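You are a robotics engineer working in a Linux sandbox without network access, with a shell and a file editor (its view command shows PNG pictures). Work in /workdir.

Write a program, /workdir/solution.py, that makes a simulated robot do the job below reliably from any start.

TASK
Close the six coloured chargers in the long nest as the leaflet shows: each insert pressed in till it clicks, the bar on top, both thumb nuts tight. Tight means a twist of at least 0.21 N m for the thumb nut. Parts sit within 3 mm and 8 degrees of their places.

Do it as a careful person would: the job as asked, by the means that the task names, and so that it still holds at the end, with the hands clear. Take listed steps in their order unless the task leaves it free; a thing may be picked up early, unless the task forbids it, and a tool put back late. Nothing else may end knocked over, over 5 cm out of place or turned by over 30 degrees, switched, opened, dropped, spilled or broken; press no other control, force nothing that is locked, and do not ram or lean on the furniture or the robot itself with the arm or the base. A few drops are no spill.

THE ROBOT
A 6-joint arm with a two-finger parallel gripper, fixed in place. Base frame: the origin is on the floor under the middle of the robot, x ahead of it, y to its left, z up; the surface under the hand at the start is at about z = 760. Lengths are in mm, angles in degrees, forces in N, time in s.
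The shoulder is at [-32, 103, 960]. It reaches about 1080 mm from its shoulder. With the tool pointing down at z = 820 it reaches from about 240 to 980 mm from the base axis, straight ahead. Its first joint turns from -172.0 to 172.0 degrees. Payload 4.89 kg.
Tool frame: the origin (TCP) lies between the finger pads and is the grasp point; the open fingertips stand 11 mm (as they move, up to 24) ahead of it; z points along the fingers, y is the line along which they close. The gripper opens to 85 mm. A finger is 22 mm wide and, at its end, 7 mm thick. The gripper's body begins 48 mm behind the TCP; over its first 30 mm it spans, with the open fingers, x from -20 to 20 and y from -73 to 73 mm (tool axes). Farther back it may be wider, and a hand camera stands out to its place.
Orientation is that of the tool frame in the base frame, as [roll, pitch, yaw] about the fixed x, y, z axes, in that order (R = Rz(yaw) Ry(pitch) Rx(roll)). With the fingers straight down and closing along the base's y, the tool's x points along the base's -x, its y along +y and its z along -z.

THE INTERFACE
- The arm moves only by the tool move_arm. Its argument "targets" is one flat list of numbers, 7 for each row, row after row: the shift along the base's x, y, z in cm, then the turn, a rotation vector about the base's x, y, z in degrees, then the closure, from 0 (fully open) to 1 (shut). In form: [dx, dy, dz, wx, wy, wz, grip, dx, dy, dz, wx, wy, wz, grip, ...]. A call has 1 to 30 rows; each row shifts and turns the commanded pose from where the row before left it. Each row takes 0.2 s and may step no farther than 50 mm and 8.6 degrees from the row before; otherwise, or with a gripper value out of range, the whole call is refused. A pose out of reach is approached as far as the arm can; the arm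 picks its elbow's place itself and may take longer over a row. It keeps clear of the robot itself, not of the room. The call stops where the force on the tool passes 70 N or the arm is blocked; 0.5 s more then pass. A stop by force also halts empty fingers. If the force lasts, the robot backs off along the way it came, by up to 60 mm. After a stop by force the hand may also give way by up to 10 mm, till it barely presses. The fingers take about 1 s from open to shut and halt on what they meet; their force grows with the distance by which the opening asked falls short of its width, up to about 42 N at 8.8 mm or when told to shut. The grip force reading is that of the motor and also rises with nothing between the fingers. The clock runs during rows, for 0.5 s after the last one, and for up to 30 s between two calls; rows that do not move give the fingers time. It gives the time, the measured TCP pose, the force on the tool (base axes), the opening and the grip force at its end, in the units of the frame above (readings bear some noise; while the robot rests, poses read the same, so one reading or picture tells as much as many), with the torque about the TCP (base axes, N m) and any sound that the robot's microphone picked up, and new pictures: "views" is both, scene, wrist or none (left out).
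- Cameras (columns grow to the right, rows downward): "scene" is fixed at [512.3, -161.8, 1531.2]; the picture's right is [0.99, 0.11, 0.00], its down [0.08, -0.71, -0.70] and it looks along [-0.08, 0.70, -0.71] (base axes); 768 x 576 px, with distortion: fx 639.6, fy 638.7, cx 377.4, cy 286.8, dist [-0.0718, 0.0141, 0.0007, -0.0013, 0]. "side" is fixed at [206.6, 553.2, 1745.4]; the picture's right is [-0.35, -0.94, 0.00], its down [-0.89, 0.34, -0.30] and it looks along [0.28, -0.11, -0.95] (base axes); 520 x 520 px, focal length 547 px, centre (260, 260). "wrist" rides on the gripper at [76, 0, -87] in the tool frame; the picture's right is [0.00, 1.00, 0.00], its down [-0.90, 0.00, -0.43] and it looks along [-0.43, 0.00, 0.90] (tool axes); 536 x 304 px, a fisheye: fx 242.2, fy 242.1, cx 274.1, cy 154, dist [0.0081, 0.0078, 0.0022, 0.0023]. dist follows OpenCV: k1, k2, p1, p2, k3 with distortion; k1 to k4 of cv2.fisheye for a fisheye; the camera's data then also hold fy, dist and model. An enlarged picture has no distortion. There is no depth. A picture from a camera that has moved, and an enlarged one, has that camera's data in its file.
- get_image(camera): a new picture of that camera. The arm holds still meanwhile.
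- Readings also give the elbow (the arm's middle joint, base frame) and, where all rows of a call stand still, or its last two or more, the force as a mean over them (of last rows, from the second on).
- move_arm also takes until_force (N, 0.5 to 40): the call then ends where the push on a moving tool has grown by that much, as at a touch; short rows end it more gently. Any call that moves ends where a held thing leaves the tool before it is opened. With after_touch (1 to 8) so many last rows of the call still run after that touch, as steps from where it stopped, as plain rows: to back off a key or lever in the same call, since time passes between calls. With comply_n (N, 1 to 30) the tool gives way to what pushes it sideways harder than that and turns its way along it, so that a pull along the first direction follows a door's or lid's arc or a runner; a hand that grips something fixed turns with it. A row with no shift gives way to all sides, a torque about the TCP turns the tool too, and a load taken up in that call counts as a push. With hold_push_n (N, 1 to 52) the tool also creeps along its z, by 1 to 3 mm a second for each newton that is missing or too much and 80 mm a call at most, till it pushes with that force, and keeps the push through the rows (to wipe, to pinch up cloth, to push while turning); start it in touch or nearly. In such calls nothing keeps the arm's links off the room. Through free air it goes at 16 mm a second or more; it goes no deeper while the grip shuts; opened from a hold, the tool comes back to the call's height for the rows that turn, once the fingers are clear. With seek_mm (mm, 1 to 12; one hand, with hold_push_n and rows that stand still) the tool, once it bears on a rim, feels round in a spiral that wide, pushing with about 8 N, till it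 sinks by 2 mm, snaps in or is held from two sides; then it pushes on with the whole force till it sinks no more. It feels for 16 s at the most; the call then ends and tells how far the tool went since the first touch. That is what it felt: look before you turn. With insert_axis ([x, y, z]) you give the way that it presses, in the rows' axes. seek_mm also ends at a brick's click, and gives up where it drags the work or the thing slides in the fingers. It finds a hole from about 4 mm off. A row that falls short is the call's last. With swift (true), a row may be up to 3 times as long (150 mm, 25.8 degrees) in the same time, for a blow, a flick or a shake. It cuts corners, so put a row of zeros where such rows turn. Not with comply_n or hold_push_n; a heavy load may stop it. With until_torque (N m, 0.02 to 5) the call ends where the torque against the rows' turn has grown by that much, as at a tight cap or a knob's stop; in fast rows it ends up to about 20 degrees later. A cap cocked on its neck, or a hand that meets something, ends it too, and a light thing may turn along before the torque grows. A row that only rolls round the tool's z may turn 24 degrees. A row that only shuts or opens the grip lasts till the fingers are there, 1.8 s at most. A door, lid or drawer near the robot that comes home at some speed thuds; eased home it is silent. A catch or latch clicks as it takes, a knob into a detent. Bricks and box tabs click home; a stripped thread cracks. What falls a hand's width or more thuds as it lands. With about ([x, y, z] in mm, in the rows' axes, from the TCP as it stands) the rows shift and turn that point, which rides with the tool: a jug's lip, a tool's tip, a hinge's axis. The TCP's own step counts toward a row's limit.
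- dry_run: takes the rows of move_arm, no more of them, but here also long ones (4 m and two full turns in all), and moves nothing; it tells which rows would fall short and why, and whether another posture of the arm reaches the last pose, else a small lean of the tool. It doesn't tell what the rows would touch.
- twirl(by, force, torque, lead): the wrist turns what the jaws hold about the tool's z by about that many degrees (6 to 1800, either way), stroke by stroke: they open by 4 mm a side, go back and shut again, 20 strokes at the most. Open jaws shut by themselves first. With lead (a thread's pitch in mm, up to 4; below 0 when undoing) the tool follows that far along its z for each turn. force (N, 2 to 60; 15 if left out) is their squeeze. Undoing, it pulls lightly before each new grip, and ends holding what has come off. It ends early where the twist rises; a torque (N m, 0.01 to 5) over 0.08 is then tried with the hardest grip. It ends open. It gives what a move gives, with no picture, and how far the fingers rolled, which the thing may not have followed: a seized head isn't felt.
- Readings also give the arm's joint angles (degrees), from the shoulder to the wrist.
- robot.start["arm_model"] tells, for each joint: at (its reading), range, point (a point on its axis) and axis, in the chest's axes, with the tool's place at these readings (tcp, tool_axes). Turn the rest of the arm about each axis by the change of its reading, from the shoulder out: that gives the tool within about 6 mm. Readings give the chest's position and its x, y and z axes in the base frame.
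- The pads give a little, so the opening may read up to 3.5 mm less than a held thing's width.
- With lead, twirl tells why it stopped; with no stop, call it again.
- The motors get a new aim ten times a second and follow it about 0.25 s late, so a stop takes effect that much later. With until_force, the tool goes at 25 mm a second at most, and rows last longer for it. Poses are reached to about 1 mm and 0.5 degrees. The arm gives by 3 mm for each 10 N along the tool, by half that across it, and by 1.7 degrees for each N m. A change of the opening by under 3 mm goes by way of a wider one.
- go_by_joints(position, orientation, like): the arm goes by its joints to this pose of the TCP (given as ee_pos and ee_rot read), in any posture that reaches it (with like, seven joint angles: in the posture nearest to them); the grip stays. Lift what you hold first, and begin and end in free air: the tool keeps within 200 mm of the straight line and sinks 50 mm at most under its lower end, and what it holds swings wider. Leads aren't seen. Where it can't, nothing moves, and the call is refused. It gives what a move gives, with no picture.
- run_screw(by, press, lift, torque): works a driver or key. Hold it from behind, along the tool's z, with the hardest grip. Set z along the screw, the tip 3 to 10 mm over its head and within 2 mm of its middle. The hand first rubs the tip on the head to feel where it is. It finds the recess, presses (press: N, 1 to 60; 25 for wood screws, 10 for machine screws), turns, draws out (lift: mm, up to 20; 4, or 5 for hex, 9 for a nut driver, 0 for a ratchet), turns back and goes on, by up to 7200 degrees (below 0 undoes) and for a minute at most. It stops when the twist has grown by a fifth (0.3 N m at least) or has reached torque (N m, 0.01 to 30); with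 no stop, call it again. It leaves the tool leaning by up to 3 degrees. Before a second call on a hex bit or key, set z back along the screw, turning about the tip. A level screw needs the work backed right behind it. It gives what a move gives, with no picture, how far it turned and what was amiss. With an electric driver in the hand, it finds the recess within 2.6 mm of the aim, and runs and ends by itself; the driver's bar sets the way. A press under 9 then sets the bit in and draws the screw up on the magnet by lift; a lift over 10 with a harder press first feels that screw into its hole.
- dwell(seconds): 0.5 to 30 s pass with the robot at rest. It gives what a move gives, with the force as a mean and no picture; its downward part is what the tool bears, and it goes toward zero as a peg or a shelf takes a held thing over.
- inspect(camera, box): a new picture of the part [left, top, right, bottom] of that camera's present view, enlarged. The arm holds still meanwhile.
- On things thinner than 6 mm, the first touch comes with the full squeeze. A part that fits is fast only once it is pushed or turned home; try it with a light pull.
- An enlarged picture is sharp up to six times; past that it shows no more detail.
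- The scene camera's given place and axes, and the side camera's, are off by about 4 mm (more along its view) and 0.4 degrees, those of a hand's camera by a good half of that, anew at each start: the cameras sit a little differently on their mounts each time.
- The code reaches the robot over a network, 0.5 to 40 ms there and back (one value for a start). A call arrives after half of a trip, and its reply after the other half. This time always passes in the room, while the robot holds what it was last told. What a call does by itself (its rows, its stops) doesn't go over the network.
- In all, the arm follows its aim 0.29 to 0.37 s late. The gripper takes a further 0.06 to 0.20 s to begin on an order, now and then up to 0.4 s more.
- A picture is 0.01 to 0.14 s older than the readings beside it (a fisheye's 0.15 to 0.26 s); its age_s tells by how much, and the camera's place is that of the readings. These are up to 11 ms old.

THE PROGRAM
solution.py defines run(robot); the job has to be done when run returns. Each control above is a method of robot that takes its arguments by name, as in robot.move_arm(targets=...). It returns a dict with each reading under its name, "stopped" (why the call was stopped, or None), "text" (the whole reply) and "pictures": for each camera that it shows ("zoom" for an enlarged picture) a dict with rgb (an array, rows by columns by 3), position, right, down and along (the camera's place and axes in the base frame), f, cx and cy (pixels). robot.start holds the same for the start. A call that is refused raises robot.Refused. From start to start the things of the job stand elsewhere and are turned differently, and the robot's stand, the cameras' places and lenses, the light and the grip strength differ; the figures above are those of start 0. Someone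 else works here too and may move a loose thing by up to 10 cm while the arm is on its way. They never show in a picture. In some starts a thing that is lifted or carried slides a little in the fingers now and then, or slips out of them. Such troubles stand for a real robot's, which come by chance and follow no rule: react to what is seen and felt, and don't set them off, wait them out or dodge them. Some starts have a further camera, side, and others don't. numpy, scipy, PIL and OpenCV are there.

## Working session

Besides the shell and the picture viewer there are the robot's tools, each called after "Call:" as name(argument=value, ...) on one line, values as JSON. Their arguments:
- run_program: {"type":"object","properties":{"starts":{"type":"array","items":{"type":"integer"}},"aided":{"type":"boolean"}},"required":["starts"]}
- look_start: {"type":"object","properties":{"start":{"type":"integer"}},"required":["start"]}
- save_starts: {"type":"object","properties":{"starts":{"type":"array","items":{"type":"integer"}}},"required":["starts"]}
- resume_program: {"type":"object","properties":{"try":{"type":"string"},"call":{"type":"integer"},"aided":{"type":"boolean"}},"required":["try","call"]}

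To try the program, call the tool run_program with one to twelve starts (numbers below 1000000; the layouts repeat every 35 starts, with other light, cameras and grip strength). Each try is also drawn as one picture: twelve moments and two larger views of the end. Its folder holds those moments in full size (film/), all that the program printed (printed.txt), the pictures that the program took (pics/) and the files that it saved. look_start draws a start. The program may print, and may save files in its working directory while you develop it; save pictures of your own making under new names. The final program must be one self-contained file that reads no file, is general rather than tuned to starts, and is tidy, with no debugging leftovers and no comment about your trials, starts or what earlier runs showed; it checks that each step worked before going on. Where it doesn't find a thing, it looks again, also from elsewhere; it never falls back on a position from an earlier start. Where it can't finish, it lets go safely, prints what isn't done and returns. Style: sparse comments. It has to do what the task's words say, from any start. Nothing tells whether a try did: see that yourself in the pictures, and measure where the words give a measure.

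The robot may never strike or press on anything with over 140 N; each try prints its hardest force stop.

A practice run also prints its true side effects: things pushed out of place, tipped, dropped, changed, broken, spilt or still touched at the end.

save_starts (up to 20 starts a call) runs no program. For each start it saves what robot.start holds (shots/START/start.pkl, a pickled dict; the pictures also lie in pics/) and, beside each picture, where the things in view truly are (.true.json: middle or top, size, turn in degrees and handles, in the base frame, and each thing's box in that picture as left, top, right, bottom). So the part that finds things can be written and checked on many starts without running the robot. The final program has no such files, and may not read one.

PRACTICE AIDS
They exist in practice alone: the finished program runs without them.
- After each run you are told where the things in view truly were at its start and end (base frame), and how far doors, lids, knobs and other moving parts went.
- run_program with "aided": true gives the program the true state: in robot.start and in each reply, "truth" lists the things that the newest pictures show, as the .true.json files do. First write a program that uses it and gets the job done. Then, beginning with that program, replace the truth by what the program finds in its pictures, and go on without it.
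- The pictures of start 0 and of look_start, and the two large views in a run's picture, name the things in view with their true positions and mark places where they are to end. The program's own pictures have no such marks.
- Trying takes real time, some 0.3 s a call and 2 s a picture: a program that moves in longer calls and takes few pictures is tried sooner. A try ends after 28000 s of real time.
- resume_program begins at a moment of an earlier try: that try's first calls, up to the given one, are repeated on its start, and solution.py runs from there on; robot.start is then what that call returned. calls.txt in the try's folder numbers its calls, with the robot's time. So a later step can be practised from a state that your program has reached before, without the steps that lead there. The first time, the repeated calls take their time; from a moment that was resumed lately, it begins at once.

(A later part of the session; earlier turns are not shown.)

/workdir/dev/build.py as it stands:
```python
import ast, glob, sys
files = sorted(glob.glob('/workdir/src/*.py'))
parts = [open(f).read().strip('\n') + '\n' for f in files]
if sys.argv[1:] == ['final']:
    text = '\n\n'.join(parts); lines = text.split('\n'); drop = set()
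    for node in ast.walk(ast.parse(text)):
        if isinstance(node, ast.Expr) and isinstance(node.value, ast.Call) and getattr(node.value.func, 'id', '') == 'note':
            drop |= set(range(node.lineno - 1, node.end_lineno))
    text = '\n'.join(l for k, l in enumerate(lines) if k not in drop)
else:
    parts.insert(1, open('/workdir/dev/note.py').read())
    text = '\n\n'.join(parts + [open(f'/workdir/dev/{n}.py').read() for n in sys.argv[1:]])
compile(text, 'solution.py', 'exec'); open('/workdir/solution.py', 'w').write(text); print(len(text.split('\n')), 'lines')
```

```bash
cd /workdir; cat src/f_space.py src/g_grasp.py
```

```text
# ---------------------------------------------------------------- free space

class Relief:
    """Heights over the bench, in cells of 1 mm, of all that the arm has to keep clear of."""
    SIZE = 1040

    def __init__(self, origin, heights=None):
        self.origin, self.grown = origin, {}
        self.heights = np.zeros((self.SIZE, self.SIZE), np.int16) if heights is None else heights.astype(np.int16)

    def plus(self, things):
        relief = Relief(self.origin, self.heights)
        for thing in things:
            corners = thing.corners[:, :2] - self.origin[:2]
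            low, high = np.clip([corners.min(0), corners.max(0) + 2], 0, self.SIZE).astype(int)
            window = relief.heights[low[0]:high[0], low[1]:high[1]]
            cells = grid(*map(np.arange, low, high)).astype(np.float32)
            for planes in thing.shape.blocks:
                planes = np.float32(planes @ inv(thing.pose) @ frame(self.origin))
                slope = np.where(np.abs(planes[:, 2]) < 1e-4, np.float32(1e-4), planes[:, 2])
                levels = -(planes[:, :2] @ cells.T + planes[:, 3:]) / slope[:, None]
                top, bottom = levels[slope > 0].min(0), levels[slope < 0].max(0)
                window[:] = np.maximum(window, np.where(top > bottom, np.clip(top + 0.5, 0, 999), 0).reshape(window.shape))
        return relief

    def minus(self, thing, margin):
        """Without the low clutter that was this thing."""
        near = cv2.dilate(Relief(self.origin).plus([thing]).heights, np.ones((2 * margin + 1,) * 2, np.uint8)) > 0
        return Relief(self.origin, np.where(near & (self.heights < 50), 0, self.heights))

    def shrunk(self):
        """A hopeful relief, for a last try by touch."""
        return Relief(self.origin - 1.2 * UP, cv2.erode(self.heights, np.ones((5, 5), np.uint8)))

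    def under(self, points, margin=0):
        """The height of the highest thing within the margin of each point."""
        if margin not in self.grown:
            square = int(0.42 * margin)
            heights = cv2.dilate(self.heights, np.ones((2 * square + 1,) * 2, np.uint8))
            self.grown[margin] = cv2.dilate(heights, cv2.getStructuringElement(cv2.MORPH_CROSS, (3, 3)),
                                            iterations=margin - square)
        cells = np.clip(points[..., :2] - self.origin[:2] + 0.5, 0, self.SIZE - 1).astype(np.int32)
        return self.grown[margin][cells[..., 0], cells[..., 1]]

    def overlap(self, points, margin=0, over=0.0):
        """How far each set of points has to rise to be clear."""
        heights = self.under(points, margin)
        return (heights + over * (heights > 0) + self.origin[2] - points[..., 2]).max(-1)


def ground_seen(view, things, bench):
    """For each pixel, the height down to which its ray is free; 255 where it meets something unknown."""
    logs = np.log(cv2.GaussianBlur(view.rgb, (0, 0), 1.0).astype(np.float32) + 10)
    green = logs[..., 1] - logs[..., 0] - 0.5 * np.maximum(logs[..., 2] - logs[..., 1], 0)
    busy = norm(np.concatenate(np.gradient(logs, axis=(0, 1)), -1)) > 0.13
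    strange = cv2.morphologyEx(np.uint8((green < 0.17) | busy), cv2.MORPH_CLOSE, np.ones((7, 7), np.uint8))
    ground = 255 * strange
    for thing in things:
        if np.all(apply(inv(view.camera), thing.corners)[:, 2] > 20):
            hull = cv2.convexHull(np.int32(view.project(thing.corners)))
            top = 0 if thing.shape is LEAFLET else int(np.clip(thing.corners[:, 2].max() - bench, 0, 254))
            cv2.polylines(cv2.fillConvexPoly(ground, hull, top), [hull], True, top, 11)
    return ground


def clutter(origin, views, things, before=None):
    """The relief of the other things on the bench: what no view shows to be empty, out of what was there before."""
    step = 2 if before else 4
    cells = np.arange(0, Relief.SIZE, step) + step // 2
    floor = origin + lifted(grid(cells, cells), 0)
    grounds = [ground_seen(view, things, origin[2]) for view in views]
    heights = np.zeros(len(floor), np.uint8)
    for level in range(4, 45, 6):
        left = np.flatnonzero(before.under(floor) >= level) if before else np.arange(len(floor))
        met = np.full(len(floor), bool(before))
        for view, ground in zip(views, grounds):
            points = floor[left] + level * UP
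            seen = view.shows(points)
            u, v = view.project(points[seen]).astype(int).T
            met[left[seen]] |= ground[v, u] == 255
            seen[seen] = ground[v, u] < level
            left = left[~seen]
        heights[left[met[left]]] = level + 3
    for thing in things:
        if thing.shape in (TRAY, NEST):
            heights[covers(thing, floor, 14)] = 0
    heights = ndimage.grey_opening(heights.reshape(len(cells), -1), 2)
    return Relief(origin, np.kron(heights, np.ones((step, step), np.uint8)))
# ---------------------------------------------------------------- grasps

LEANS = np.arange(-16.5, 17, 1.5)
HOVER, RELEASE = 28.0, 6.5


def box_points(low, high, pitch):
    points = grid(*(np.linspace(a, b, int(np.ceil((b - a) / pitch)) + 1) for a, b in zip(low, high)))
    return points[np.any((points == low) | (points == high), 1)]


def finger_points(opening):
    back = np.arange(6, 39, 4)
    points = np.r_[grid([-9, -4.5, 0, 4.5, 9], [0, 3.5, 7], [0]), grid([-11, 11], [0, 7], [3, *back]),
                   grid([-9, 0, 9], [13], back), box_points((-14, 1, 38), (14, 27, 60), 9.5)]
    points = points * [1, 1, -1] + [0, opening / 2, tip_ahead(opening)]
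    return np.r_[points, points * [1, -1, 1]]


HAND_POINTS = np.concatenate([box_points((-20, -72, -95), (20, 72, -55), 21), box_points((65, -16, -115), (97, 16, -84), 17),
                              box_points((-55, -25, -121), (-33, 25, -85), 19)]
                             + [lifted(rounded(86, 86, 43, facets=4), z) for z in range(-85, -190, -20)])


def near_hand(relief, arm, poses):
    """A price for how near the gripper's body and the wrist come to things; infinite for a touch."""
    points, cost = apply(poses, HAND_POINTS), np.zeros(len(poses))
    for margin, over, price in ((10, 3, np.inf), (18, 10, 12)):
        cost[relief.overlap(points, margin) > -over] += price
    cost[relief.overlap(arm.wrist(place(poses), axis(poses, 'z'))[0], 65) > -75] = np.inf
    return cost


def near_fingers(relief, poses, opening):
    points, cost = apply(poses, finger_points(opening)), np.zeros(len(poses))
    for margin, over, price in ((1, -0.4, np.inf), (2, 0.8, 25), (4, 2, 8)):
        cost[relief.overlap(points, margin) > -over] += price
    return cost


def backed_off(pose, distance):
    """The pose moved up as steeply as the fingers' planes allow."""
    closing = axis(pose, 'y')
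    return frame(distance * unit(UP - closing[..., 2:] * closing)) @ pose


class Sides:
    """Two opposite sides of a shape to grip it by, with the tool's pitches, depths and offsets there."""

    def __init__(self, closing, contact, width, pitches, depths, offsets=(0,), price=0.0, exact=True):
        self.closing, self.contact, self.width, self.exact = closing, np.array(contact, float), width, exact
        flip, pitch, self.depth, offset = grid([0, 180], pitches, depths, offsets).T
        approach = -UP if abs(closing[2]) < 0.5 else Y
        square = frame(contact)
        square[:3, :3] = np.stack([np.cross(closing, approach), closing, approach], 1)
        self.tools = square @ rot('y', pitch) @ rot('z', flip) @ shift(offset, 0, self.depth - tip_ahead(width))
        self.prices = price + 2.5 * np.abs(self.depth - depths[0]) + np.abs(offset)

    def picks(self, part, relief, arm, leans):
        """Cost, tool in the part's frame, tool pose and opening of each grasp that can take the part."""
        index, lean = grid(np.arange(len(self.tools)), leans).T
        index = index.astype(int)
        tools = self.tools[index]
        poses = part.pose @ about(self.contact, lean[:, None] * axis(tools, 'x')) @ tools
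        tilt = angle(axis(poses, 'z'), -UP)
        cost = self.prices[index] + 0.3 * tilt + 4 * np.abs(lean) + 10 * ~arm.reaches(poses, 10)
        keep = (tilt < 62) & (np.abs(axis(poses, 'y')[:, 2]) < 0.55) & arm.reaches(poses)
        keep &= self.depth[index] - self.width / 2 * np.sin(np.radians(np.abs(lean))) > 1.9
        keep[keep] = relief.overlap(apply(poses[keep], finger_points(self.width)), 1) < 0.4
        keep = np.flatnonzero(keep)[np.argsort(cost[keep])[:1500]]
        poses, openings = poses[keep], self.width + np.array([12, 8.5, 5.5])
        room = np.array([near_fingers(relief, poses, opening) + 5 * k for k, opening in enumerate(openings)])
        cost = cost[keep] + room.min(0) + near_hand(relief, arm, poses)
        opening, free = openings[room.argmin(0)], np.isfinite(cost)
        free &= relief.overlap(apply(backed_off(poses, HOVER), finger_points(openings[1])), 1) < 0
        return [column[free] for column in (cost, tools[keep], poses, opening)]

    def landing(self, poses, relief, arm, leeway):
        """A price for letting go at these tool poses, where the fingers may stop short by the leeway."""
        short = relief.overlap(apply(poses, finger_points(self.width + 3)))
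        poses = raised(poses, np.maximum(short, 0))
        tilt = angle(axis(poses, 'z'), -UP)
        free = (short < leeway + 0.4) & (tilt < 62) & arm.reaches(poses) & arm.reaches(raised(poses, 50))
        cost = np.where(free, 0.3 * tilt + np.maximum(short, 0), np.inf)
        cost[free] += near_hand(relief, arm, poses[free])
        return cost


CASING_SIDES = [Sides(Y, (0, 0, -5), 20.4, span(40, 5), (8, 5, 3)),
                Sides(X, (0, 0, -7), 37.5, span(90, 5), (7, 5.5, 4), span(5, 2.5), 15),
                Sides(UP, (0, 0, -28.5), 57.0, np.arange(0, 360, 10), (7, 5), span(3, 3), 30, exact=False)]
SIDES = {INSERT: [Sides(Y, (0, 0, -1.5), 16.0, span(60, 5), (5.5, 4, 2.5), span(5, 5)),
                  Sides(X, (0, 0, -1.5), 37.0, span(120, 5), (6, 5, 4), span(6, 3), 15),
                  Sides(X, (0, 0, -19), 29.6, np.r_[span(40, 10) - 90, span(40, 10) + 90], (5, 3, 2), exact=False),
                  Sides(UP, (0, 0, -19), 39.0, np.arange(0, 360, 10), (5, 3, 2), span(12, 3), 20, exact=False)],
         NUT: [Sides(axis(rot('z', yaw), 'x'), (0, 0, -5.5), 29.7, span(180, 7.5), (4.5, 3), span(8, 4))
               for yaw in range(0, 180, 30)],
         BAR: [Sides(Y, (0, 0, 0), 26.0, [0], (8.5, 7, 6, 5.5, 5, 4.5), span(20, 20))],
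         **{shape: CASING_SIDES for shape in CASINGS.values()}}


class Grasp:
    def __init__(self, sides, index, cost, pose, opening):
        self.sides, self.index, self.cost, self.pose, self.opening = sides, index, cost, pose, opening

    def held(self, part, tool):
        """The part's pose in the hand once the pads have centred and squared it."""
        hold = inv(tool) @ part.pose
        contact, closing = apply(hold, self.sides.contact), hold[:3, :3] @ self.sides.closing
        return shift(y=-contact[1]) @ about(contact, np.degrees(np.cross(closing, Y * np.sign(closing[1])))) @ hold


def seen_in_hand(part, sides, tool, view):
    """The held part as the view shows it. One view tells little of depth, so a slide has to be plain to count."""
    contact = apply(part.pose, sides.contact)
    basis = frame(contact - place(tool)) @ tool
    if part.shape is BAR:
        return fit(part, [view], (), (0, 0.2, 1, 0.5, 1, 0.3), basis, (4, 2, 1.2))
    sight = apply(inv(basis), place(view.camera))
    basis = basis @ rot('y', np.degrees(np.arctan2(sight[0], sight[2])))

    def tried(pose):
        thing = fit(Thing(part.shape, pose), [view], (), (1.2, 0.7, 0.01, 2.5, 3, 2.5), basis, (3, 1.5, 1.2))
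        slide = inv(basis) @ thing.pose @ inv(part.pose) @ basis
        size = norm(place(slide) * [1, 0, 1]) ** 2 + norm(turn_of(slide)) ** 2 / 8
        return rating(thing, [view], doubt=400) - 0.01 * min(size / 1.3, size / 24 + 4.7), thing

    turns = [0, 14, -14] if sides.closing[0] and part.shape is not NUT else [0]
    found = [tried(basis @ shift(across) @ rot('y', pitch) @ inv(basis) @ part.pose @ rot('z', turn))
             for across, pitch, turn in grid(span(5, 2.5), span(30, 15), turns)]
    for _, thing in sorted(found, key=first)[-3:]:
        found += [tried(frame(depth * axis(basis, 'z')) @ thing.pose) for depth in span(6, 1)]
    thing = max(found, key=first)[1]
    return thing if rating(thing, [view]) > 0.3 else part


def grasps(part, places, room, relief, arm, failed=(), parking=False):
    """Grasps, best first, that take the part clear of `room` and put it in one of the places clear of `relief`."""
    leeway = 0 if parking else {INSERT: 15, NUT: 5}.get(part.shape, 0)
    found = []
    for leans in ([0], LEANS if parking else LEANS[np.abs(LEANS) <= 6]):
        for sides in (sides for sides in SIDES[part.shape] if parking or (sides.exact and failed.count(sides) < 2)):
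            cost, tools, poses, openings = sides.picks(part, room, arm, leans)
            for index, target in enumerate(places if len(cost) else []):
                total = cost + sides.landing(target @ tools, relief, arm, leeway) + 40 * failed.count(sides)
                best = total.argmin()
                if np.isfinite(total[best]):
                    found.append(Grasp(sides, index, total[best], poses[best], openings[best]))
        if found:
            break
    return sorted(found, key=lambda grasp: grasp.cost)
```

```bash
cd /workdir; cat src/h_cell.py
```

```text
# ---------------------------------------------------------------- looking

TILES = [(-200, -170), (-200, 70), (10, 70), (220, 70), (220, -170), (10, -170)]
OUTER_TILES = [(-110, -330), (-370, -260), (-370, -20), (330, -60), (330, -260), (110, -330)]
ROLLS = span(165, 30)
SURE = 0.42


class Cell:
    """What is known of the bench, and the ways to look at it."""

    def __init__(self, robot):
        self.robot, self.arm = robot, Arm(robot)
        self.mount = Mount()
        self.lens = View(robot.start['pictures']['wrist'], Mount())
        self.eye = inv(self.arm.pose) @ self.lens.given
        self.bench = BENCH
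        self.tray, self.nest, self.leaflet = (Thing(shape, UPRIGHT) for shape in (TRAY, NEST, LEAFLET))
        self.ground = self.held = None
        self.loose, self.fitted, self.overviews = [], {}, []

    def things(self, without=None):
        known = [self.tray, self.nest, self.leaflet, *self.loose, *self.fitted.values()]
        return [thing for thing in known if thing is not without and thing.score > SURE]

    def relief(self, without=None):
        return self.ground.plus([thing for thing in self.things(without) if thing is not self.leaflet])

    def walled(self, relief):
        return relief.plus([self.leaflet, Thing(SCREW_MACHINE, self.tray.pose)])

    def travel(self, goal, rest=0):
        """Goes up, over and down, no higher than it must, and by touch where the way down is narrow."""
        arm, relief = self.arm, self.ground and self.relief()
        points = np.r_[HAND_POINTS, finger_points(arm.opening), finger_points(MAX_OPENING * (1 - arm.closure))]
        if self.held:
            points = np.r_[points, apply(self.held.pose, box_points(*self.held.shape.bounds, 10))]
        for height in range(110 if self.held else 180, 360, 12):
            over = [arm.eased(raised(T, max(0.0, self.bench + height - T[2, 3]))) for T in (arm.aim, goal)]
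            way = apply(np.array(over[:1] + arm.path(*over, step=12)), points)
            if not relief or (relief.overlap(way, 14).max() < -12 and way[..., 2].min() > self.bench + 75):
                break
        narrow = min(relief.overlap(apply(goal, points), 5) + 5, over[1][2, 3] - goal[2, 3]) if relief else 0
        stopped = arm.move(*over, arm.eased(raised(goal, narrow)) if narrow > 0 else goal, rest=rest)
        if stopped or (narrow > 0 and arm.feel(goal, 5, 4)):
            raise Trouble(stopped or 'the hand met something on its way down')

    def zoom(self, point, half):
        local = apply(inv(self.arm.pose @ self.eye), point)
        reach = np.clip(self.lens.focal[0] * np.arctan(half / norm(local)), 45, self.lens.size[1] / 2 - 1)
        middle = np.clip(self.lens.pixels(local), reach, self.lens.size - reach)
        reply = self.robot.inspect(camera='wrist', box=[int(v) for v in (*(middle - reach), *(middle + reach))])
        note(truth=reply.get('truth'))
        return View(reply['pictures']['zoom'], self.mount, self.arm.pose, self.arm.opening)

    def look(self, point, half, distance, toward=UP, subject=None, rolls=ROLLS):
        """A picture round the point, from as near to the given direction as reach and clear sight allow."""
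        arm, focal, middle = self.arm, self.lens.focal[0], self.lens.centre[1]
        reach = max(45, focal * np.arctan(half / distance))
        rows = np.linspace(reach + 1, max(reach + 1, 172 - reach), 2)
        a, b, roll, row, scale = grid(span(1.2, 0.15), span(1.2, 0.15), rolls, rows, [1, 1.25, 1.5]).T
        back = unit(unit(toward) + np.c_[a, b, 0 * a])
        pitch = angle(axis(self.eye, 'z'), UP) - np.degrees((middle - row) / focal)
        poses = arm.pose_at(point + back * distance * scale[:, None], -back, roll) @ rot('y', pitch) @ frame(-place(self.eye))
        cost = (3 * angle(back, toward) + 200 * scale + angle(axis(poses, 'z'), -UP)
                + np.abs(arm.posture(poses)[1] - arm.posture(arm.aim)[1]) / 6)
        outline = apply(poses, np.r_[lifted(np.zeros((5, 2)), [20, -40, -100, -170, -240]), [place(self.eye)]])
        free = arm.reaches(poses, 10) & (outline[..., 2].min(1) > self.bench + (120 if self.ground else 300))
        if self.ground:
            relief = self.relief(subject)
            free &= relief.overlap(np.hstack([outline, arm.wrist(place(poses), axis(poses, 'z'))[0] - 60 * UP]), 85) < -15
            if subject:
                cost += 100 * (relief.overlap(point + back[:, None] * np.arange(10, 100, 4)[:, None], 6) > 0)
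        if not free.any():
            return None
        self.travel(poses[np.where(free, cost, np.inf).argmin()], rest=2)
        return self.zoom(point, half)

    def looks(self, *wishes):
        return [view for view in (self.look(*wish) for wish in wishes) if view]

    def find_fixtures(self):
        """Finds the tray, the nest and the leaflet from high above."""
        scene = View(self.robot.start['pictures']['scene'], Mount())
        aim, guess = aimed_at(scene, BENCH), find_large(TRAY, BENCH + TRAY_HEIGHT, [scene], 550)[1]
        centres = [guess.middle + 60 * unit(self.arm.base - guess.middle) * [1, 1, 0]] if guess else []
        centres += [aim + offset for offset in ((0, 0, 0), (250, 0, 0), (0, 250, 0), (-250, 0, 0), (0, -250, 0))]
        self.overviews, tray, nest = [], (0.0, None), (0.0, None)
        for centre in centres:
            for view in self.looks((centre, 320, 480)):
                self.overviews.append(view)
                tray = max(tray, find_large(TRAY, BENCH + TRAY_HEIGHT, [view], 350), key=first)
                nest = max(nest, find_large(NEST, BENCH + NEST_HEIGHT, [view], 350), key=first)
                note('fixtures', tray[0], nest[0], views=[view], things=[tray[1], nest[1]])
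            if tray[0] > 0.33 and nest[0] > (0.4 if self.fitted else 0.6):
                break
        else:
            raise Trouble('the nest or the tray was not found')
        self.tray.pose, self.nest.pose = tray[1].pose, nest[1].pose
        self.fit_tray(self.overviews)
        self.ground = self.walled(Relief(np.r_[place(self.tray.pose)[:2] - Relief.SIZE / 2, self.bench]))
        self.measure_nest()

    def fit_tray(self, views):
        """Fits the tray, which also matches fairly well one pocket off, and the leaflet behind it."""
        shifted = self.tray.pose @ shift(span(TRAY_PITCH, TRAY_PITCH))
        self.tray = best_fit(TRAY, shifted, views, self.things(self.tray), (5, 5, 0.5, 0, 0, 1.2), (12, 6, 3))[1]
        foot = self.tray.pose @ shift(45, 160, 1.5 - TRAY_HEIGHT)
        self.leaflet = fit_leaflet(Thing(LEAFLET, foot @ rot('x', 60)), views, 12, (25, 10, 4, 2))

    def measure_nest(self):
        """Fits the nest closely and turns it so that its sticker is at -y; the varied rolls give the camera's mount."""
        nest, corners = self.nest, ((-1, -1), (-1, 1), (1, 1), (1, -1))
        views = self.looks(*((apply(nest.pose, 70 * along * X), 110, 270, UP + 0.5 * across * axis(nest.pose, 'y'), None, rolls)
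                             for (along, across), rolls in zip(corners, np.split(ROLLS, 4))))
        fit(nest, views + self.overviews, self.things(), (3, 3, 2, 0.2, 0.2, 1), reaches=(6, 3, 1.5, 1.5), mount=self.mount)
        sides = [sticker_seen(nest.pose @ rot('z', turn), views) for turn in (0, 180)]
        note('nest', place(nest.pose), rating(nest, views), sides, place(self.mount.error), views=views, things=[nest])
        if rating(nest, views, self.things()) < 0.5 or max(sides) < 2 * min(sides) + 0.1:
            raise Trouble('the front of the nest was not made out')
        nest.pose = flat(*place(nest.pose), heading(axis(nest.pose, 'x')) + 180 * np.argmax(sides))
        self.bench = self.ground.origin[2] = nest.pose[2, 3] - NEST_HEIGHT

    def follow_nest(self, views):
        """Refits the nest, which can slide; returns whether it is still about where it was."""
        fit(self.nest, views, self.things(), (3, 3, 0, 0, 0, 1), reaches=(6, 3, 1.5))
        return rating(self.nest, views, self.things()) > 0.55

    def survey(self, shapes, expected, wide):
        """Looks over the bench for the loose parts, also in the expected poses, and for what else stands there."""
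        self.arm.ask(MAX_OPENING)
        self.loose = []
        views = self.looks(*((apply(self.tray.pose, np.r_[tile, -TRAY_HEIGHT]), 175, 420)
                             for tile in TILES + OUTER_TILES * wide))
        if not self.follow_nest(views):
            self.find_fixtures()
        self.fit_tray(views + self.overviews)
        others = self.things()
        found = find_parts([shape for shape in shapes if shape is not BAR], views, self.bench, self.tray, self.nest, others, wide)
        found += find_bar(views, self.bench, others) if BAR in shapes else []
        found += [best_fit(shape, self.nest.pose @ poses, views, others, (2, 2, 3, 2, 2, 0)) for shape, poses in expected]
        for score, part in sorted(found, key=first, reverse=True):
            part.score = score
            x, y, _ = apply(inv(self.tray.pose), part.middle)
            empty_pocket = (part.shape is INSERT and len(self.fitted) < len(ORDER) and covers(self.nest, part.middle)
                            and axis(part.pose, 'z')[2] > 0.5)
            known = any(thing.shape is part.shape and thing.takes_in(part) for thing in self.fitted.values())
            double = any(thing.takes_in(part) and part.takes_in(thing) for thing in self.loose)
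            if score > 0.25 and abs(x) < 400 and y < 175 and not (empty_pocket or known or double):
                self.loose.append(part)
        self.ground = self.walled(clutter(self.ground.origin, views, self.things()))
        note('survey', [(t.shape.name, round(t.score, 2), apply(inv(self.tray.pose), t.middle).round()) for t in self.loose],
             views=views, things=self.things())

    def look_round(self, part):
        """Looks at a part from all sides, to tell how much room there is beside it."""
        views = self.looks(*((part.middle, 140, 300, UP + 0.7 * axis(rot('z', yaw), 'x')) for yaw in (0, 90, 180, 270)))
        self.ground = self.walled(clutter(self.ground.origin, views, self.things(), self.ground))
        note('look round', views=views, things=self.things())

    def study(self, part):
        """Fits a part closely from two sides; returns the views, or nothing if the part is not there."""
        across, unsure = unit(np.cross(axis(part.pose, 'x'), UP)), part.score <= SURE
        if part.shape is BAR:
            views = self.looks(*((apply(part.pose, 120 * side * X), 70, 250, UP + 0.3 * side * across) for side in (1, -1)))
        else:
            views = self.looks(*((part.middle, 45, 240, UP + 0.5 * side * across, part) for side in (1, -1)))
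        poses, spread = [part.pose], (2, 2, 2, 1, 0.5, 1)
        if part.shape is not BAR:
            poses.append(part.pose @ about(max(part.shape.middle[2], -20) * UP, (0, 180, 0)))
            poses += [part.pose @ frame(turn=size * way) for size in (18, -18, 38, -38) for way in np.eye(3)]
            spread = (2, 2, 2, 6, 6, 5)
        part.score, thing = best_fit(part.shape, poses, views, self.things(part), spread, (5, 2.5, 1.3), 0.62)
        note('study', part.shape.name, part.score, thing.middle, angle(axis(thing.pose, 'z'), UP), views=views, things=[thing])
        if part.score < SURE:
            return []
        part.pose = thing.pose
        if unsure:
            self.ground = self.ground.minus(part, 8)
        return views
```

```bash
cd /workdir; cat src/i_job.py; cat dev/note.py dev/offline.py dev/ev.sh dev/lib.py
```

```text
# ---------------------------------------------------------------- the job

SEARCH = [(0, 0), (0, 0), (2, 0), (-2, 0), (4, 0), (-4, 0), (0, 1.5), (0, -1.5)]
TWIST, PITCH, NUT_RUN = 0.3, 1.25, 8.0


class Seat:
    """A place in the nest, and the heights over it at which a part enters, is surely in, and may be let go."""

    def __init__(self, name, shape, x, z, heights):
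        self.name, self.shape, self.x, self.z = name, shape, x, z
        self.entry, self.begun, self.allowance = heights


STEPS = [[Seat(f'{colour} casing {k + 1}', CASINGS[colour], POCKETS[k], 24, (33, 10, 3.5)) for k, colour in enumerate(ORDER)],
         [Seat(f'insert {k + 1}', INSERT, x, 27, (37, 25, 21)) for k, x in enumerate(POCKETS)],
         [Seat('bar', BAR, 0, 40, (24, 22, 3.5))],
         [Seat(f'thumb nut {k + 1}', NUT, x, 56, (13, 0, 8.5)) for k, x in enumerate((-STUD, STUD))]]


class Job(Cell):
    def __init__(self, robot):
        super().__init__(robot)
        self.failures = []

    def failed(self, part):
        """The sides by which the part could not be taken where it is; None for a look that did not bear it out."""
        return [sides for spot, sides in self.failures if norm(spot - part.middle) < 12]

    def open_seats(self):
        return [seat for step in STEPS for seat in step if seat not in self.fitted]

    def targets(self, seat):
        """The poses in which a part is right in its seat."""
        pose = self.nest.pose @ shift(seat.x, 0, seat.z)
        if seat.shape is INSERT:
            casing = self.fitted[STEPS[0][STEPS[1].index(seat)]].pose
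            skew = (heading(axis(casing, 'x')) - heading(axis(pose, 'x'))) % 180
            return [flat(*place(casing)[:2], pose[2, 3], heading(axis(pose, 'x')) + skew)]
        turns = {BAR: (0, 180), NUT: range(0, 360, 60)}.get(seat.shape, (90, -90))
        return [pose @ rot('z', turn) for turn in turns]

    def sits(self, part, seat):
        error = inv(self.targets(seat)[0]) @ part.pose
        skew = 0 if part.shape is NUT else (heading(axis(error, 'x')) + 90) % 180 - 90
        return (norm(place(error)[:2]) < 3.5 and -4 < error[2, 3] < seat.allowance
                and angle(axis(error, 'z'), UP) < 9 and abs(skew) < 9)

    def pick(self, part, grasp, views):
        """Takes the part after a last look at it, and lifts it clear."""
        arm, others = self.arm, self.things(part)
        self.failures.append((part.middle, grasp.sides))
        arm.ask(grasp.opening)
        self.travel(arm.eased(backed_off(grasp.pose, HOVER)), rest=2)
        view = self.zoom(part.middle, 80 if part.shape is BAR else 36)
        before = part.pose
        fit(part, views + [view], others, (1, 1, 1, 1, 1, 1), reaches=(2.5, 1.3))
        note('last look', rating(part, [view], others), place(part.pose) - place(before), views=[view], things=[part])
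        if rating(part, [view], others) < 0.2:
            raise Trouble(f'the {part.shape.name} is no longer there')
        goal = frame(apply(part.pose, grasp.sides.contact) - apply(before, grasp.sides.contact)) @ grasp.pose
        if arm.feel(arm.eased(backed_off(goal, HOVER - 9)), 5) or arm.feel(goal, 5, 4):
            if arm.pose[2, 3] > goal[2, 3] + 2.5:
                raise Trouble(f'the fingers met something above the {part.shape.name}')
            arm.move(raised(arm.aim, 0.6))
        arm.grip(0)
        if abs(arm.opening - grasp.sides.width) > (2.5 if grasp.sides.exact else 4.5):
            arm.grip(grasp.opening)
            raise Trouble(f'the {part.shape.name} was not gripped')
        self.failures.pop()
        self.loose.remove(part)
        self.held = Thing(part.shape, grasp.held(part, arm.pose))
        note('gripped', place(arm.pose) - place(goal), arm.opening)
        stopped = arm.move(arm.eased(backed_off(arm.aim, HOVER)), step=14)
        if stopped:
            raise Trouble(stopped)

    def check_grip(self, grasp):
        if abs(self.arm.opening - grasp.sides.width) > 4.5:
            raise Trouble(f'the {self.held.shape.name} has slipped')

    def measure_hold(self, grasp):
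        """Corrects the part's pose in the hand from a picture, as it may have slid."""
        self.check_grip(grasp)
        tool, shape = self.arm.pose, self.held.shape
        view = self.zoom(apply(tool @ self.held.pose, shape.middle / 2), 70 if shape is BAR else 38)
        seen = seen_in_hand(Thing(shape, tool @ self.held.pose), grasp.sides, tool, view)
        note('hold', rating(seen, [view]), apply(inv(tool), apply(seen.pose, grasp.sides.contact)) - apply(self.held.pose, grasp.sides.contact), turn_of(inv(tool) @ seen.pose @ inv(self.held.pose)), views=[view], things=[seen])
        self.held.pose = inv(tool) @ seen.pose

    def let_go(self, opening):
        self.arm.grip(opening)
        self.held = None
        self.arm.move(self.arm.eased(backed_off(self.arm.aim, 40)), step=20)

    def put(self, grasp, seat, target):
        """Lowers the held part into its seat, trying beside it where it catches."""
        arm, above = self.arm, seat.entry + 11
        self.travel(raised(target @ inv(self.held.pose), above), rest=2)
        for along, across in SEARCH:
            self.measure_hold(grasp)
            if seat.shape is NUT:
                target = frame(place(target)) @ rot('z', heading(axis(arm.pose @ self.held.pose, 'x')))
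            closing = axis(arm.pose, 'y')
            goal = frame(along * np.cross(closing, UP) + across * closing) @ target @ inv(self.held.pose)
            if not np.isfinite(grasp.sides.landing(goal[None], self.relief(), arm, seat.allowance + 3)[0]):
                raise Trouble(f'the {seat.shape.name} has turned in the fingers')
            arm.move(raised(goal, above))
            arm.feel(raised(goal, seat.entry + 2), 3, 2)
            for force in (3, 8):
                arm.feel(raised(goal, -3), force)
                height = (arm.pose @ self.held.pose)[2, 3] - target[2, 3]
                note('lowered', (along, across), force, height, (place(arm.pose) - place(goal))[:2])
                if not seat.allowance < height < seat.begun:
                    break
            self.check_grip(grasp)
            if height < seat.allowance or (seat.shape is NUT and height < seat.entry + 1 and self.on_stud()):
                return self.let_go(grasp.sides.width + RELEASE)
            arm.move(raised(goal, above), step=15, rest=2)
        raise Trouble(f'the {seat.name} does not go in')

    def on_stud(self):
        """Feels round with the nut until the stud holds it from the sides."""
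        felt = self.arm.send([self.arm.aim] * 2, hold_push_n=5, seek_mm=5, insert_axis=[0, 0, -1])
        self.arm.reset_aim()
        note('seek', felt)
        return 'two sides' in (felt or '')

    def parking_places(self, part, relief):
        """Poses for the part on clear ground, roomiest first; one that stands on its head is laid on its side."""
        tray, pose = self.tray.pose, part.pose @ rot('x', 90) if axis(part.pose, 'z')[2] < -0.7 else part.pose
        turned = Thing(part.shape, pose)
        resting = frame(-np.r_[turned.middle[:2], turned.corners[:, 2].min()]) @ pose
        if part.shape is BAR:
            skew = (heading(axis(tray, 'x')) - heading(axis(pose, 'x')) + 90) % 180 - 90
            poses = frame(apply(tray, grid([0], span(72, 6), [0]))) @ rot('z', skew) @ resting
            outline = apply(poses, grid(span(160, 8), span(13, 13), [0]))
            return poses[relief.under(outline, 8).max(1) < TRAY_HEIGHT + 3]
        spots = apply(tray, grid(span(270, 30), np.arange(-330, -100, 20), [0]))
        spots[:, 2] = self.bench
        room = sum(relief.under(spots, margin) == 0 for margin in (45, 55, 70, 90))
        order = np.argsort(0.002 * norm(spots - part.middle) - room)
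        poses = [frame(spot) @ rot('z', heading(self.arm.base - spot) - heading(axis(pose, 'z')) + turn) @ resting
                 for spot in spots[order][room[order] > 0][:30:6] for turn in (35, -35, 75, -75)]
        return np.reshape(poses, (-1, 4, 4))

    def set_down(self, pose):
        """Rests the held part at the pose, by touch, and lets go."""
        arm, shape = self.arm, self.held.shape
        goal, opening = pose @ inv(self.held.pose), self.arm.opening
        self.travel(arm.eased(raised(goal, 25)))
        if not arm.feel(raised(goal, -12), 3):
            raise Trouble('there is no ground to set the part on')
        part = Thing(shape, arm.pose @ self.held.pose)
        self.let_go(opening + 10)
        self.loose.append(part)

    def across_nest(self, point):
        """The two poses with the tool straight down at the point and closing along the nest, and their rolls."""
        poses = flat(*point, heading(axis(self.nest.pose, 'x')) + np.array([90, -90])) @ TOOL_DOWN
        return poses, self.arm.posture(poses)[1]

    def fingertips_at(self, point, opening):
        poses, rolls = self.across_nest(point)
        return poses[np.abs(rolls).argmin()] @ shift(z=-tip_ahead(opening))

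    def press(self, seat):
        arm = self.arm
        goal = self.fingertips_at(place(self.targets(seat)[0]), 0)
        arm.ask(0)
        self.travel(raised(goal, 24), rest=3)
        for force in (15, 25, 36):
            arm.feel(raised(goal, -16), force)
            height = arm.pose[2, 3] - goal[2, 3]
            note('pressed', force, height, arm.sounds)
            arm.move(raised(goal, 30))
            if height < -4:
                break
            if height < 3 and (force > 30 or any('snap' in sound or 'click' in sound for sound in arm.sounds)):
                return
        raise Trouble(f'the {seat.name} does not click in')

    def tighten(self, seat, height):
        """Runs the nut down until the twist is reached; `height` is that of the nut over its seat."""
        arm = self.arm
        goal = self.fingertips_at(place(self.targets(seat)[0]) + (height - 8.5) * UP, 30)
        arm.ask(44)
        self.travel(raised(goal, 20))
        if arm.feel(raised(goal, 12), 6) or arm.feel(goal, 6):
            raise Trouble(f'the fingers met the {seat.name}')
        for _ in range(5):
            reply = arm.read(self.robot.twirl(by=1500, force=15, torque=TWIST, lead=PITCH))
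            arm.reset_aim()
            arm.ask(max(arm.opening, 44))
            note('twirl', arm.pose[2, 3] - goal[2, 3] + height, reply['text'])
            if reply['stopped']:
                break
        arm.move(raised(arm.aim, 40))
        if 'torque' not in (reply['stopped'] or ''):
            raise Trouble(f'the {seat.name} is not tight')

    def confirm(self):
        """Looks at the nest; forgets what is not in its seat. The nuts are known by their twist."""
        over = apply(self.nest.pose, 25 * UP)
        views = self.looks((over, 165, 300, UP, None, np.clip(self.across_nest(over)[1], -165, 165)))
        if not self.follow_nest(views):
            raise Trouble('the nest has moved')
        missing = []
        for seat, thing in self.fitted.items():
            if seat.shape is not NUT and not any(other.shape is not NUT and other.z > seat.z
                                                 and covers(self.fitted[other], thing.middle) for other in self.fitted):
                fit(thing, views, self.things(), (1.5, 1.5, 0, 0, 0, 2), reaches=(4, 2))
                thing.score = rating(thing, views, self.things())
                if thing.score < 0.3 or not self.sits(thing, seat):
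                    missing.append(seat)
        note('confirm', rating(self.nest, views, self.things()),
             [(s.name, round(t.score, 2), place(inv(self.nest.pose @ shift(s.x, 0, s.z)) @ t.pose)) for s, t in self.fitted.items()],
             views=views, things=[self.nest, *self.fitted.values()])
        for seat in missing:
            del self.fitted[seat]
        if missing:
            raise Trouble(f'the {missing[0].name} is not in its seat')

    def finish(self, seat, pose, height):
        if seat.shape is INSERT:
            self.press(seat)
        elif seat.shape is NUT:
            self.tighten(seat, height)
        self.fitted[seat] = Rider(seat.shape, pose, self.nest)
        self.confirm()

    def advance(self, seats):
        """Brings one part into one of the seats, or nearer to it."""
        parts = [part for part in self.loose if any(seat.shape is part.shape for seat in seats)]
        parts.sort(key=lambda part: len(self.failed(part)) - part.score)
        self.arm.sounds.clear()
        stuck = []
        for part in parts:
            likely = part.score > 0.55 and not self.failed(part)
            views = self.study(part)
            if not views:
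                self.loose.remove(part)
                self.failures.append((part.middle, None))
                if likely:
                    raise Trouble(f'the {part.shape.name} is not where it was seen')
                continue
            choices = [(seat, target) for seat in seats if seat.shape is part.shape for target in self.targets(seat)]
            for seat, target in sorted(choices, key=lambda choice: norm(turn_of(inv(choice[1]) @ part.pose))):
                if self.sits(part, seat):
                    self.loose.remove(part)
                    return self.finish(seat, target, part.pose[2, 3] - target[2, 3])
            choices = [(seat, target) for seat, target in choices
                       if all(other is part or other.score <= SURE or norm(other.middle - place(target)) > 32
                              for other in self.loose)]
            if self.bring(part, choices, views, self.relief(part)):
                return None
            stuck.append((part, choices, views))
        for part, choices, views in stuck:
            self.look_round(part)
            if any(self.bring(part, choices, views, room) for room in (self.relief(part), self.relief(part).shrunk())):
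                return None
        raise Trouble(f'no {seats[0].shape.name} was found that can be taken')

    def detour(self, part, places, room, relief):
        """The best way to the places by a stop on clear ground: (cost, grasp, stop), if there is one."""
        stops, ways = self.parking_places(part, relief), {}
        for grasp in grasps(part, stops, room, relief, self.arm, self.failed(part), parking=True):
            if grasp.index not in ways:
                onward = grasps(Thing(part.shape, stops[grasp.index]), places, relief, relief, self.arm)
                ways[grasp.index] = (grasp.cost + (onward[0].cost if onward else np.inf), grasp, stops[grasp.index])
        return min(ways.values(), key=first, default=(np.inf, None, None))

    def bring(self, part, choices, views, room):
        """Takes the part, clear of `room`, to a seat or to a stop on the way; returns whether there was a grasp."""
        places, relief = [target for _, target in choices], self.relief(part)
        direct = grasps(part, places, room, relief, self.arm, self.failed(part))
        if not direct or direct[0].cost > 70:
            cost, grasp, stop = self.detour(part, places, room, relief)
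            if cost + 20 < (direct[0].cost if direct else np.inf):
                note('park', SIDES[part.shape].index(grasp.sides), grasp.cost, cost, angle(axis(grasp.pose, 'z'), -UP), grasp.opening, place(stop))
                self.pick(part, grasp, views)
                self.set_down(stop)
                return True
        if direct:
            grasp, (seat, target) = direct[0], choices[direct[0].index]
            note('direct', seat.name, SIDES[part.shape].index(grasp.sides), grasp.cost, angle(axis(grasp.pose, 'z'), -UP), grasp.opening)
            self.pick(part, grasp, views)
            self.put(grasp, seat, target)
            self.finish(seat, target, NUT_RUN)
        return bool(direct)

    def check_nuts(self):
        """Tries the nuts once more, as each may have eased the other."""
        for seat in STEPS[-1]:
            self.finish(seat, self.fitted.pop(seat).pose, 0)

    def free_hand(self):
        """Rises, and sets down whatever is still in the fingers."""
        arm = self.arm
        arm.move(arm.eased(backed_off(arm.aim, 30)), step=15)
        if self.held and arm.opening > 4:
            part = Thing(self.held.shape, arm.pose @ self.held.pose)
            for pose in self.parking_places(part, self.relief()):
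                if arm.reaches(pose @ inv(self.held.pose)):
                    return self.set_down(pose)
        self.held = None
        return arm.move(arm.eased(raised(arm.aim, max(0.0, self.bench + 190 - arm.aim[2, 3]))))

    def run(self):
        self.find_fixtures()
        troubles, progress, lost = 0, 0, True
        for _ in range(90):
            seats = next(filter(None, ([seat for seat in step if seat not in self.fitted] for step in STEPS)), None)
            if troubles > 7:
                break
            try:
                if lost:
                    if troubles:
                        self.free_hand()
                    expected = [(seat.shape, shift(seat.x, 0, seat.z + np.linspace(0, seat.entry, 4)))
                                for seat in seats or [] if seat.shape in (BAR, NUT)]
                    self.survey({seat.shape for seat in self.open_seats()}, expected, wide=troubles > 1)
                    lost = False
                if not seats:
                    return self.check_nuts()
                self.advance(seats)
                if len(self.fitted) > progress:
                    troubles, progress = 0, len(self.fitted)
            except Trouble as trouble:
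                print('Looking again:', trouble)
                note('TROUBLE', trouble)
                troubles, lost = troubles + 1, True


def run(robot):
    job = Job(robot)
    try:
        job.run()
    except Trouble as trouble:
        print('Stopped:', trouble)
    job.free_hand()
    left = [seat.name for seat in job.open_seats()]
    print('Not done: ' + ', '.join(left) if left else 'Done: six chargers closed and clamped.')
import os, pickle, time
np.set_printoptions(suppress=True, linewidth=200, precision=2, legacy='1.25')
_log = open('log.txt', 'w'); _n = [0, 0.0, 0]; os.makedirs('dbg', exist_ok=True)
_truth = []
def note(*a, reply=None, aim=None, views=None, things=(), truth=0):
    if truth != 0:
        _truth[:] = truth or []; return
    if reply is not None:
        _n[1] = reply['time']; _n[2] += 1
        print('      . t=%.1f' % reply['time'], reply['ee_pos'], reply['ee_rot'], 'err', None if aim is None else np.array(reply['ee_pos']) - place(aim), 'F', reply['contact_force'], 'w', reply['width'], (reply.get('stopped') or '')[:110], reply.get('heard', ''), file=_log, flush=True)
        return
    tag = ''
    if views:
        _n[0] += 1; tag = '[%03d]' % _n[0]; ims = []
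        for view in views:
            img = view.rgb[..., ::-1].copy()
            for t in things:
                if t is None: continue
                p = apply(t.pose, t.shape.contours(apply(inv(t.pose), place(view.camera)))[0]); p = p[view.shows(p)]
                for u in view.project(p): cv2.circle(img, tuple(np.rint(u * 8).astype(int)), 8, (255, 0, 255), -1, cv2.LINE_AA, 3)
            ims.append(cv2.resize(img, (536, 536)) if img.shape[:2] != (536, 536) else img)
        while len(ims) > 3 and len(ims) % 3: ims.append(0 * ims[0])
        cv2.imwrite('dbg/%03d_%s.jpg' % (_n[0], a[0].replace(' ', '_')), np.vstack([np.hstack(ims[k:k + 3]) for k in range(0, len(ims), 3)]))
        pickle.dump(([(cv2.imencode('.jpg', v.rgb, [1, 97])[1], {k: x for k, x in v.__dict__.items() if k not in ('rgb', 'mount')}, v.mount.error) for v in views], [(t.shape.name, t.pose) for t in things if t]), open('dbg/%03d.pkl' % _n[0], 'wb'))
    if len(things) == 1 and _truth and things[0]:
        t = min(_truth, key=lambda t: norm(things[0].middle - t['centre']))
        a += ('| truth', t['name'], things[0].middle - t['centre'], 'yaw', t['yaw'], 'tilt', t['tilt'])
    print('t=%.0f cpu=%.0f' % (_n[1], time.process_time()), tag, *[round(float(x), 2) if isinstance(x, (float, np.floating)) else x for x in a], file=_log, flush=True)
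import sys,re,time; sys.path.insert(0,'/workdir/dev')
from lib import *
def note(*a,**k):
    if a and a[0] in ('park','direct'):
        if a[0]=='park' or a[3]>30: print('    ',*[round(float(x),1) if isinstance(x,(float,np.floating)) else x for x in a],'cpu %.1f'%(time.time()-T0[0]))
exec(source('a_head','b_arm','c_view','d_fit','e_find','f_space','g_grasp','h_cell','i_job'))
T0=[0]
class Fake(Job):
    def __init__(s,run):
        class R: pass
        rb=R(); rb.start=pickle.load(open('/workdir/shots/0/start.pkl','rb')); super().__init__(rb)
        L=open(f'/workdir/runs/{run}/log.txt').read(); k=int(re.search(r'\[(\d+)\] survey',L)[1])
        s.views,ts=dbg(run,k); s.tray,s.nest,s.leaflet=ts[:3]; s.bench=s.nest.pose[2,3]-NEST_HEIGHT; s.overviews=dbg(run,1)[0]; s.overviews[0].mount=s.views[0].mount
        s.ground=Relief(np.r_[place(s.tray.pose)[:2]-520,s.bench])
    def looks(s,*w): list(w); return s.views
    def look_round(s,p): print('     look round',apply(inv(s.tray.pose),p.middle).round())
    def study(s,p): T0[0]=time.time(); return s.views if p.score>SURE else []
    def pick(s,p,g,v): s.loose.remove(p); s.held=p
    def set_down(s,pose): s.loose.append(Thing(s.held.shape,pose))
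    def put(s,*a): pass
    def finish(s,seat,pose,h): s.fitted[seat]=Rider(seat.shape,pose,s.nest)
if __name__=='__main__':
  for r in sys.argv[1:]:
    j=Fake(r.replace('_','_start')); t=time.time(); j.survey({s.shape for s in j.open_seats()},[],False)
    print(r,'survey %.0fs'%(time.time()-t),[(t.shape.name[:3],round(float(t.score),2)) for t in j.loose if t.score<.7],len([t for t in j.loose if t.score>SURE]))
    try:
        for _ in range(40):
            seats=next(filter(None,([s for s in st if s not in j.fitted] for st in STEPS)),None)
            if not seats: break
            j.advance(seats)
    except Trouble as e: print('  TROUBLE',e)
#!/bin/bash
# ev.sh run_start from to [arm]
f=$(ls -d /workdir/runs/${1%_*}_start${1#*_})/log.txt
awk -v a=${2:-0} -v b=${3:-1e9} -v arm=${4:-0} '{ if (match($0,/t=[0-9.]+/)) t=substr($0,RSTART+2,RLENGTH-2)+0; if (t>=a && t<=b && (arm || $0 !~ /^      \./) && $0 ~ /t=/) print }' $f | sed -e 's/stopped in row [0-9]*: the force on the tool changed.*/TOUCH/' -e 's/array//g' -e 's/  */ /g' -e 's/ cpu=[0-9]*//' -e 's/power insert/ins/' | awk -v w=${W:-190} '{ if ($0 ~ / confirm /) print substr($0,1,30); else print substr($0,1,w) }'
import sys, json, glob, pickle, numpy as np, cv2
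sys.path.insert(0,'/workdir/dev')
from mont import mont
np.set_printoptions(suppress=True,linewidth=170,precision=2)
def load_pic(png):
    d=json.load(open(png[:-4]+'.json')); d['rgb']=cv2.imread(png)[...,::-1].copy()
    for k in ('position','right','down','along'): d[k]=np.array(d[k],float)
    return d
def truth(s):
    T={}
    for f in glob.glob(f'/workdir/shots/{s}/pics/*.true.json'):
        for t in json.load(open(f))['things']: T[(t['name'],tuple(t['centre']))]=t
    return list(T.values())
def source(*names): return '\n\n'.join(open(f'/workdir/src/{n}.py').read().rstrip('\n')+'\n' for n in names)
def data(run):
    s,C,T,out=pickle.load(open(f'/workdir/runs/{run}/data.pkl','rb'))
    for o in out: o[2]['rgb']=cv2.imdecode(o[2]['rgb'],1)
    return s,C,T,out
def overlay(thing,view,others=(),img=None,col=(255,0,255),k=1):
    import builtins
    G=sys._getframe(1).f_globals
    img=cv2.resize(view.rgb[...,::-1],None,fx=k,fy=k,interpolation=cv2.INTER_CUBIC) if img is None else img
    p=thing.shape.contours(G['apply'](G['inv'](thing.pose),G['place'](view.camera)))[0]
    p=G['apply'](thing.pose,p); p=p[view.shows(p,G['neighbours'](thing,others))]
    for u in view.project(p): cv2.circle(img,tuple(np.rint(((u+.5)*k-.5)*8).astype(int)),9,col,-1,cv2.LINE_AA,3)
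    return img
def dbg(run,k):
    G=sys._getframe(1).f_globals
    vs,ts=pickle.load(open(glob.glob(f'/workdir/runs/{run}*/dbg/{k:03d}.pkl')[0],'rb')); out=[]; m=G['Mount']()
    for jpg,d,err in vs:
        v=G['View'].__new__(G['View']); v.__dict__.update(d); v.rgb=cv2.imdecode(jpg,1); m.error=err; v.mount=m; out.append(v)
    SH={s.name:s for s in [*G['CASINGS'].values()]+[G[n] for n in ('INSERT','NUT','BAR','NEST','TRAY','LEAFLET')]}
    return out,[G['Thing'](SH[n],p) for n,p in ts]
```

View /workdir/start0/pics/000_scene.png

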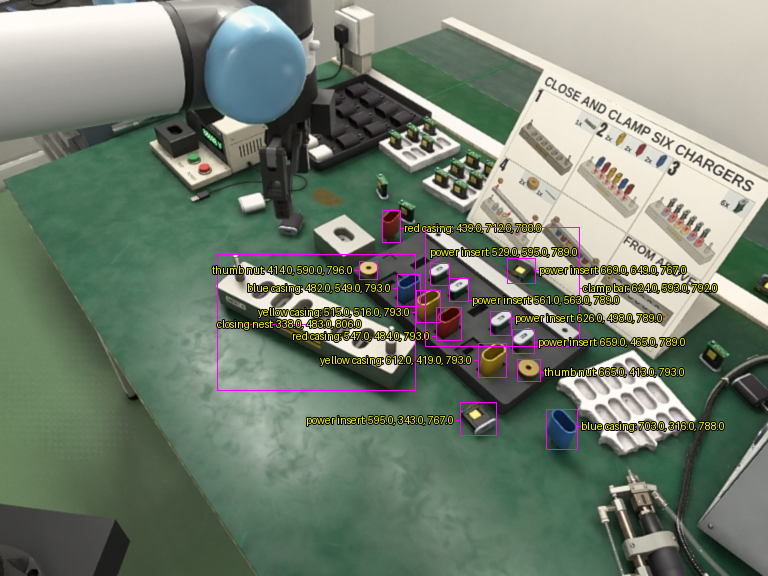

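```bash
cd /workdir; python3 dev/build.py; ls runs | tail -12; ls runs/023_start18; cat /tmp/c1.py; cat dev/show.py
```

```text
1662 lines
022_start15
022_start18
022_start5
022_start7
023_start1
023_start12
023_start15
023_start18
023_start2
023_start4
023_start6
023_start7
calls.txt
dbg
film
film.png
log.txt
pics
printed.txt
solution.py
import sys,re,time; sys.path.insert(0,'/workdir/dev')
from lib import *
def note(*a,**k): pass
exec(source('a_head','b_arm','c_view','d_fit','e_find','f_space','g_grasp','h_cell'))
r,k=sys.argv[1].replace('_','_start'),int(sys.argv[2])
vs,ts=dbg(r,k); tray=ts[0]; origin=np.r_[place(tray.pose)[:2]-520,760.5]
rel=clutter(origin,vs,ts)
img=cv2.applyColorMap(np.uint8(np.clip(rel.heights*5,0,255)),cv2.COLORMAP_JET)
for t in ts:
    h=cv2.convexHull(np.int32((t.corners[:,:2]-origin[:2])[:,::-1])); cv2.polylines(img,[h],True,(255,255,255),1)
for p in sys.argv[3:]:
    x,y=map(float,p.split(',')); cv2.circle(img,(int(y-origin[1]),int(x-origin[0])),8,(0,255,255),2)
img=np.rot90(img).copy()
ims=[cv2.resize(v.rgb[...,::-1],(346,346)) for v in vs[:6]]
cv2.imwrite('/tmp/m.jpg',np.hstack([img[:1038],np.vstack([np.hstack(ims[i:i+2]) for i in (0,2,4)])]))
import sys; sys.path.insert(0,'/workdir/dev')
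from lib import *
ims=[]; size=int(sys.argv[1]); cols=int(sys.argv[2])
for a in sys.argv[3:]:
    r,ks=a.split(':'); r=r.replace('_','_start')
    for k in ks.split(','):
        im=cv2.imread(glob.glob(f'/workdir/runs/{r}/dbg/{int(k):03d}_*.jpg')[0])
        for y in range(0,im.shape[0],536):
            for x in range(0,im.shape[1],536):
                t=cv2.resize(im[y:y+536,x:x+536],(size,size),interpolation=cv2.INTER_AREA)
                if t.max()>10: cv2.putText(t,a.split(':')[0]+':'+k,(3,14),0,.5,(0,255,255),1); ims.append(t)
mont(ims,'/tmp/m.jpg',cols)
```

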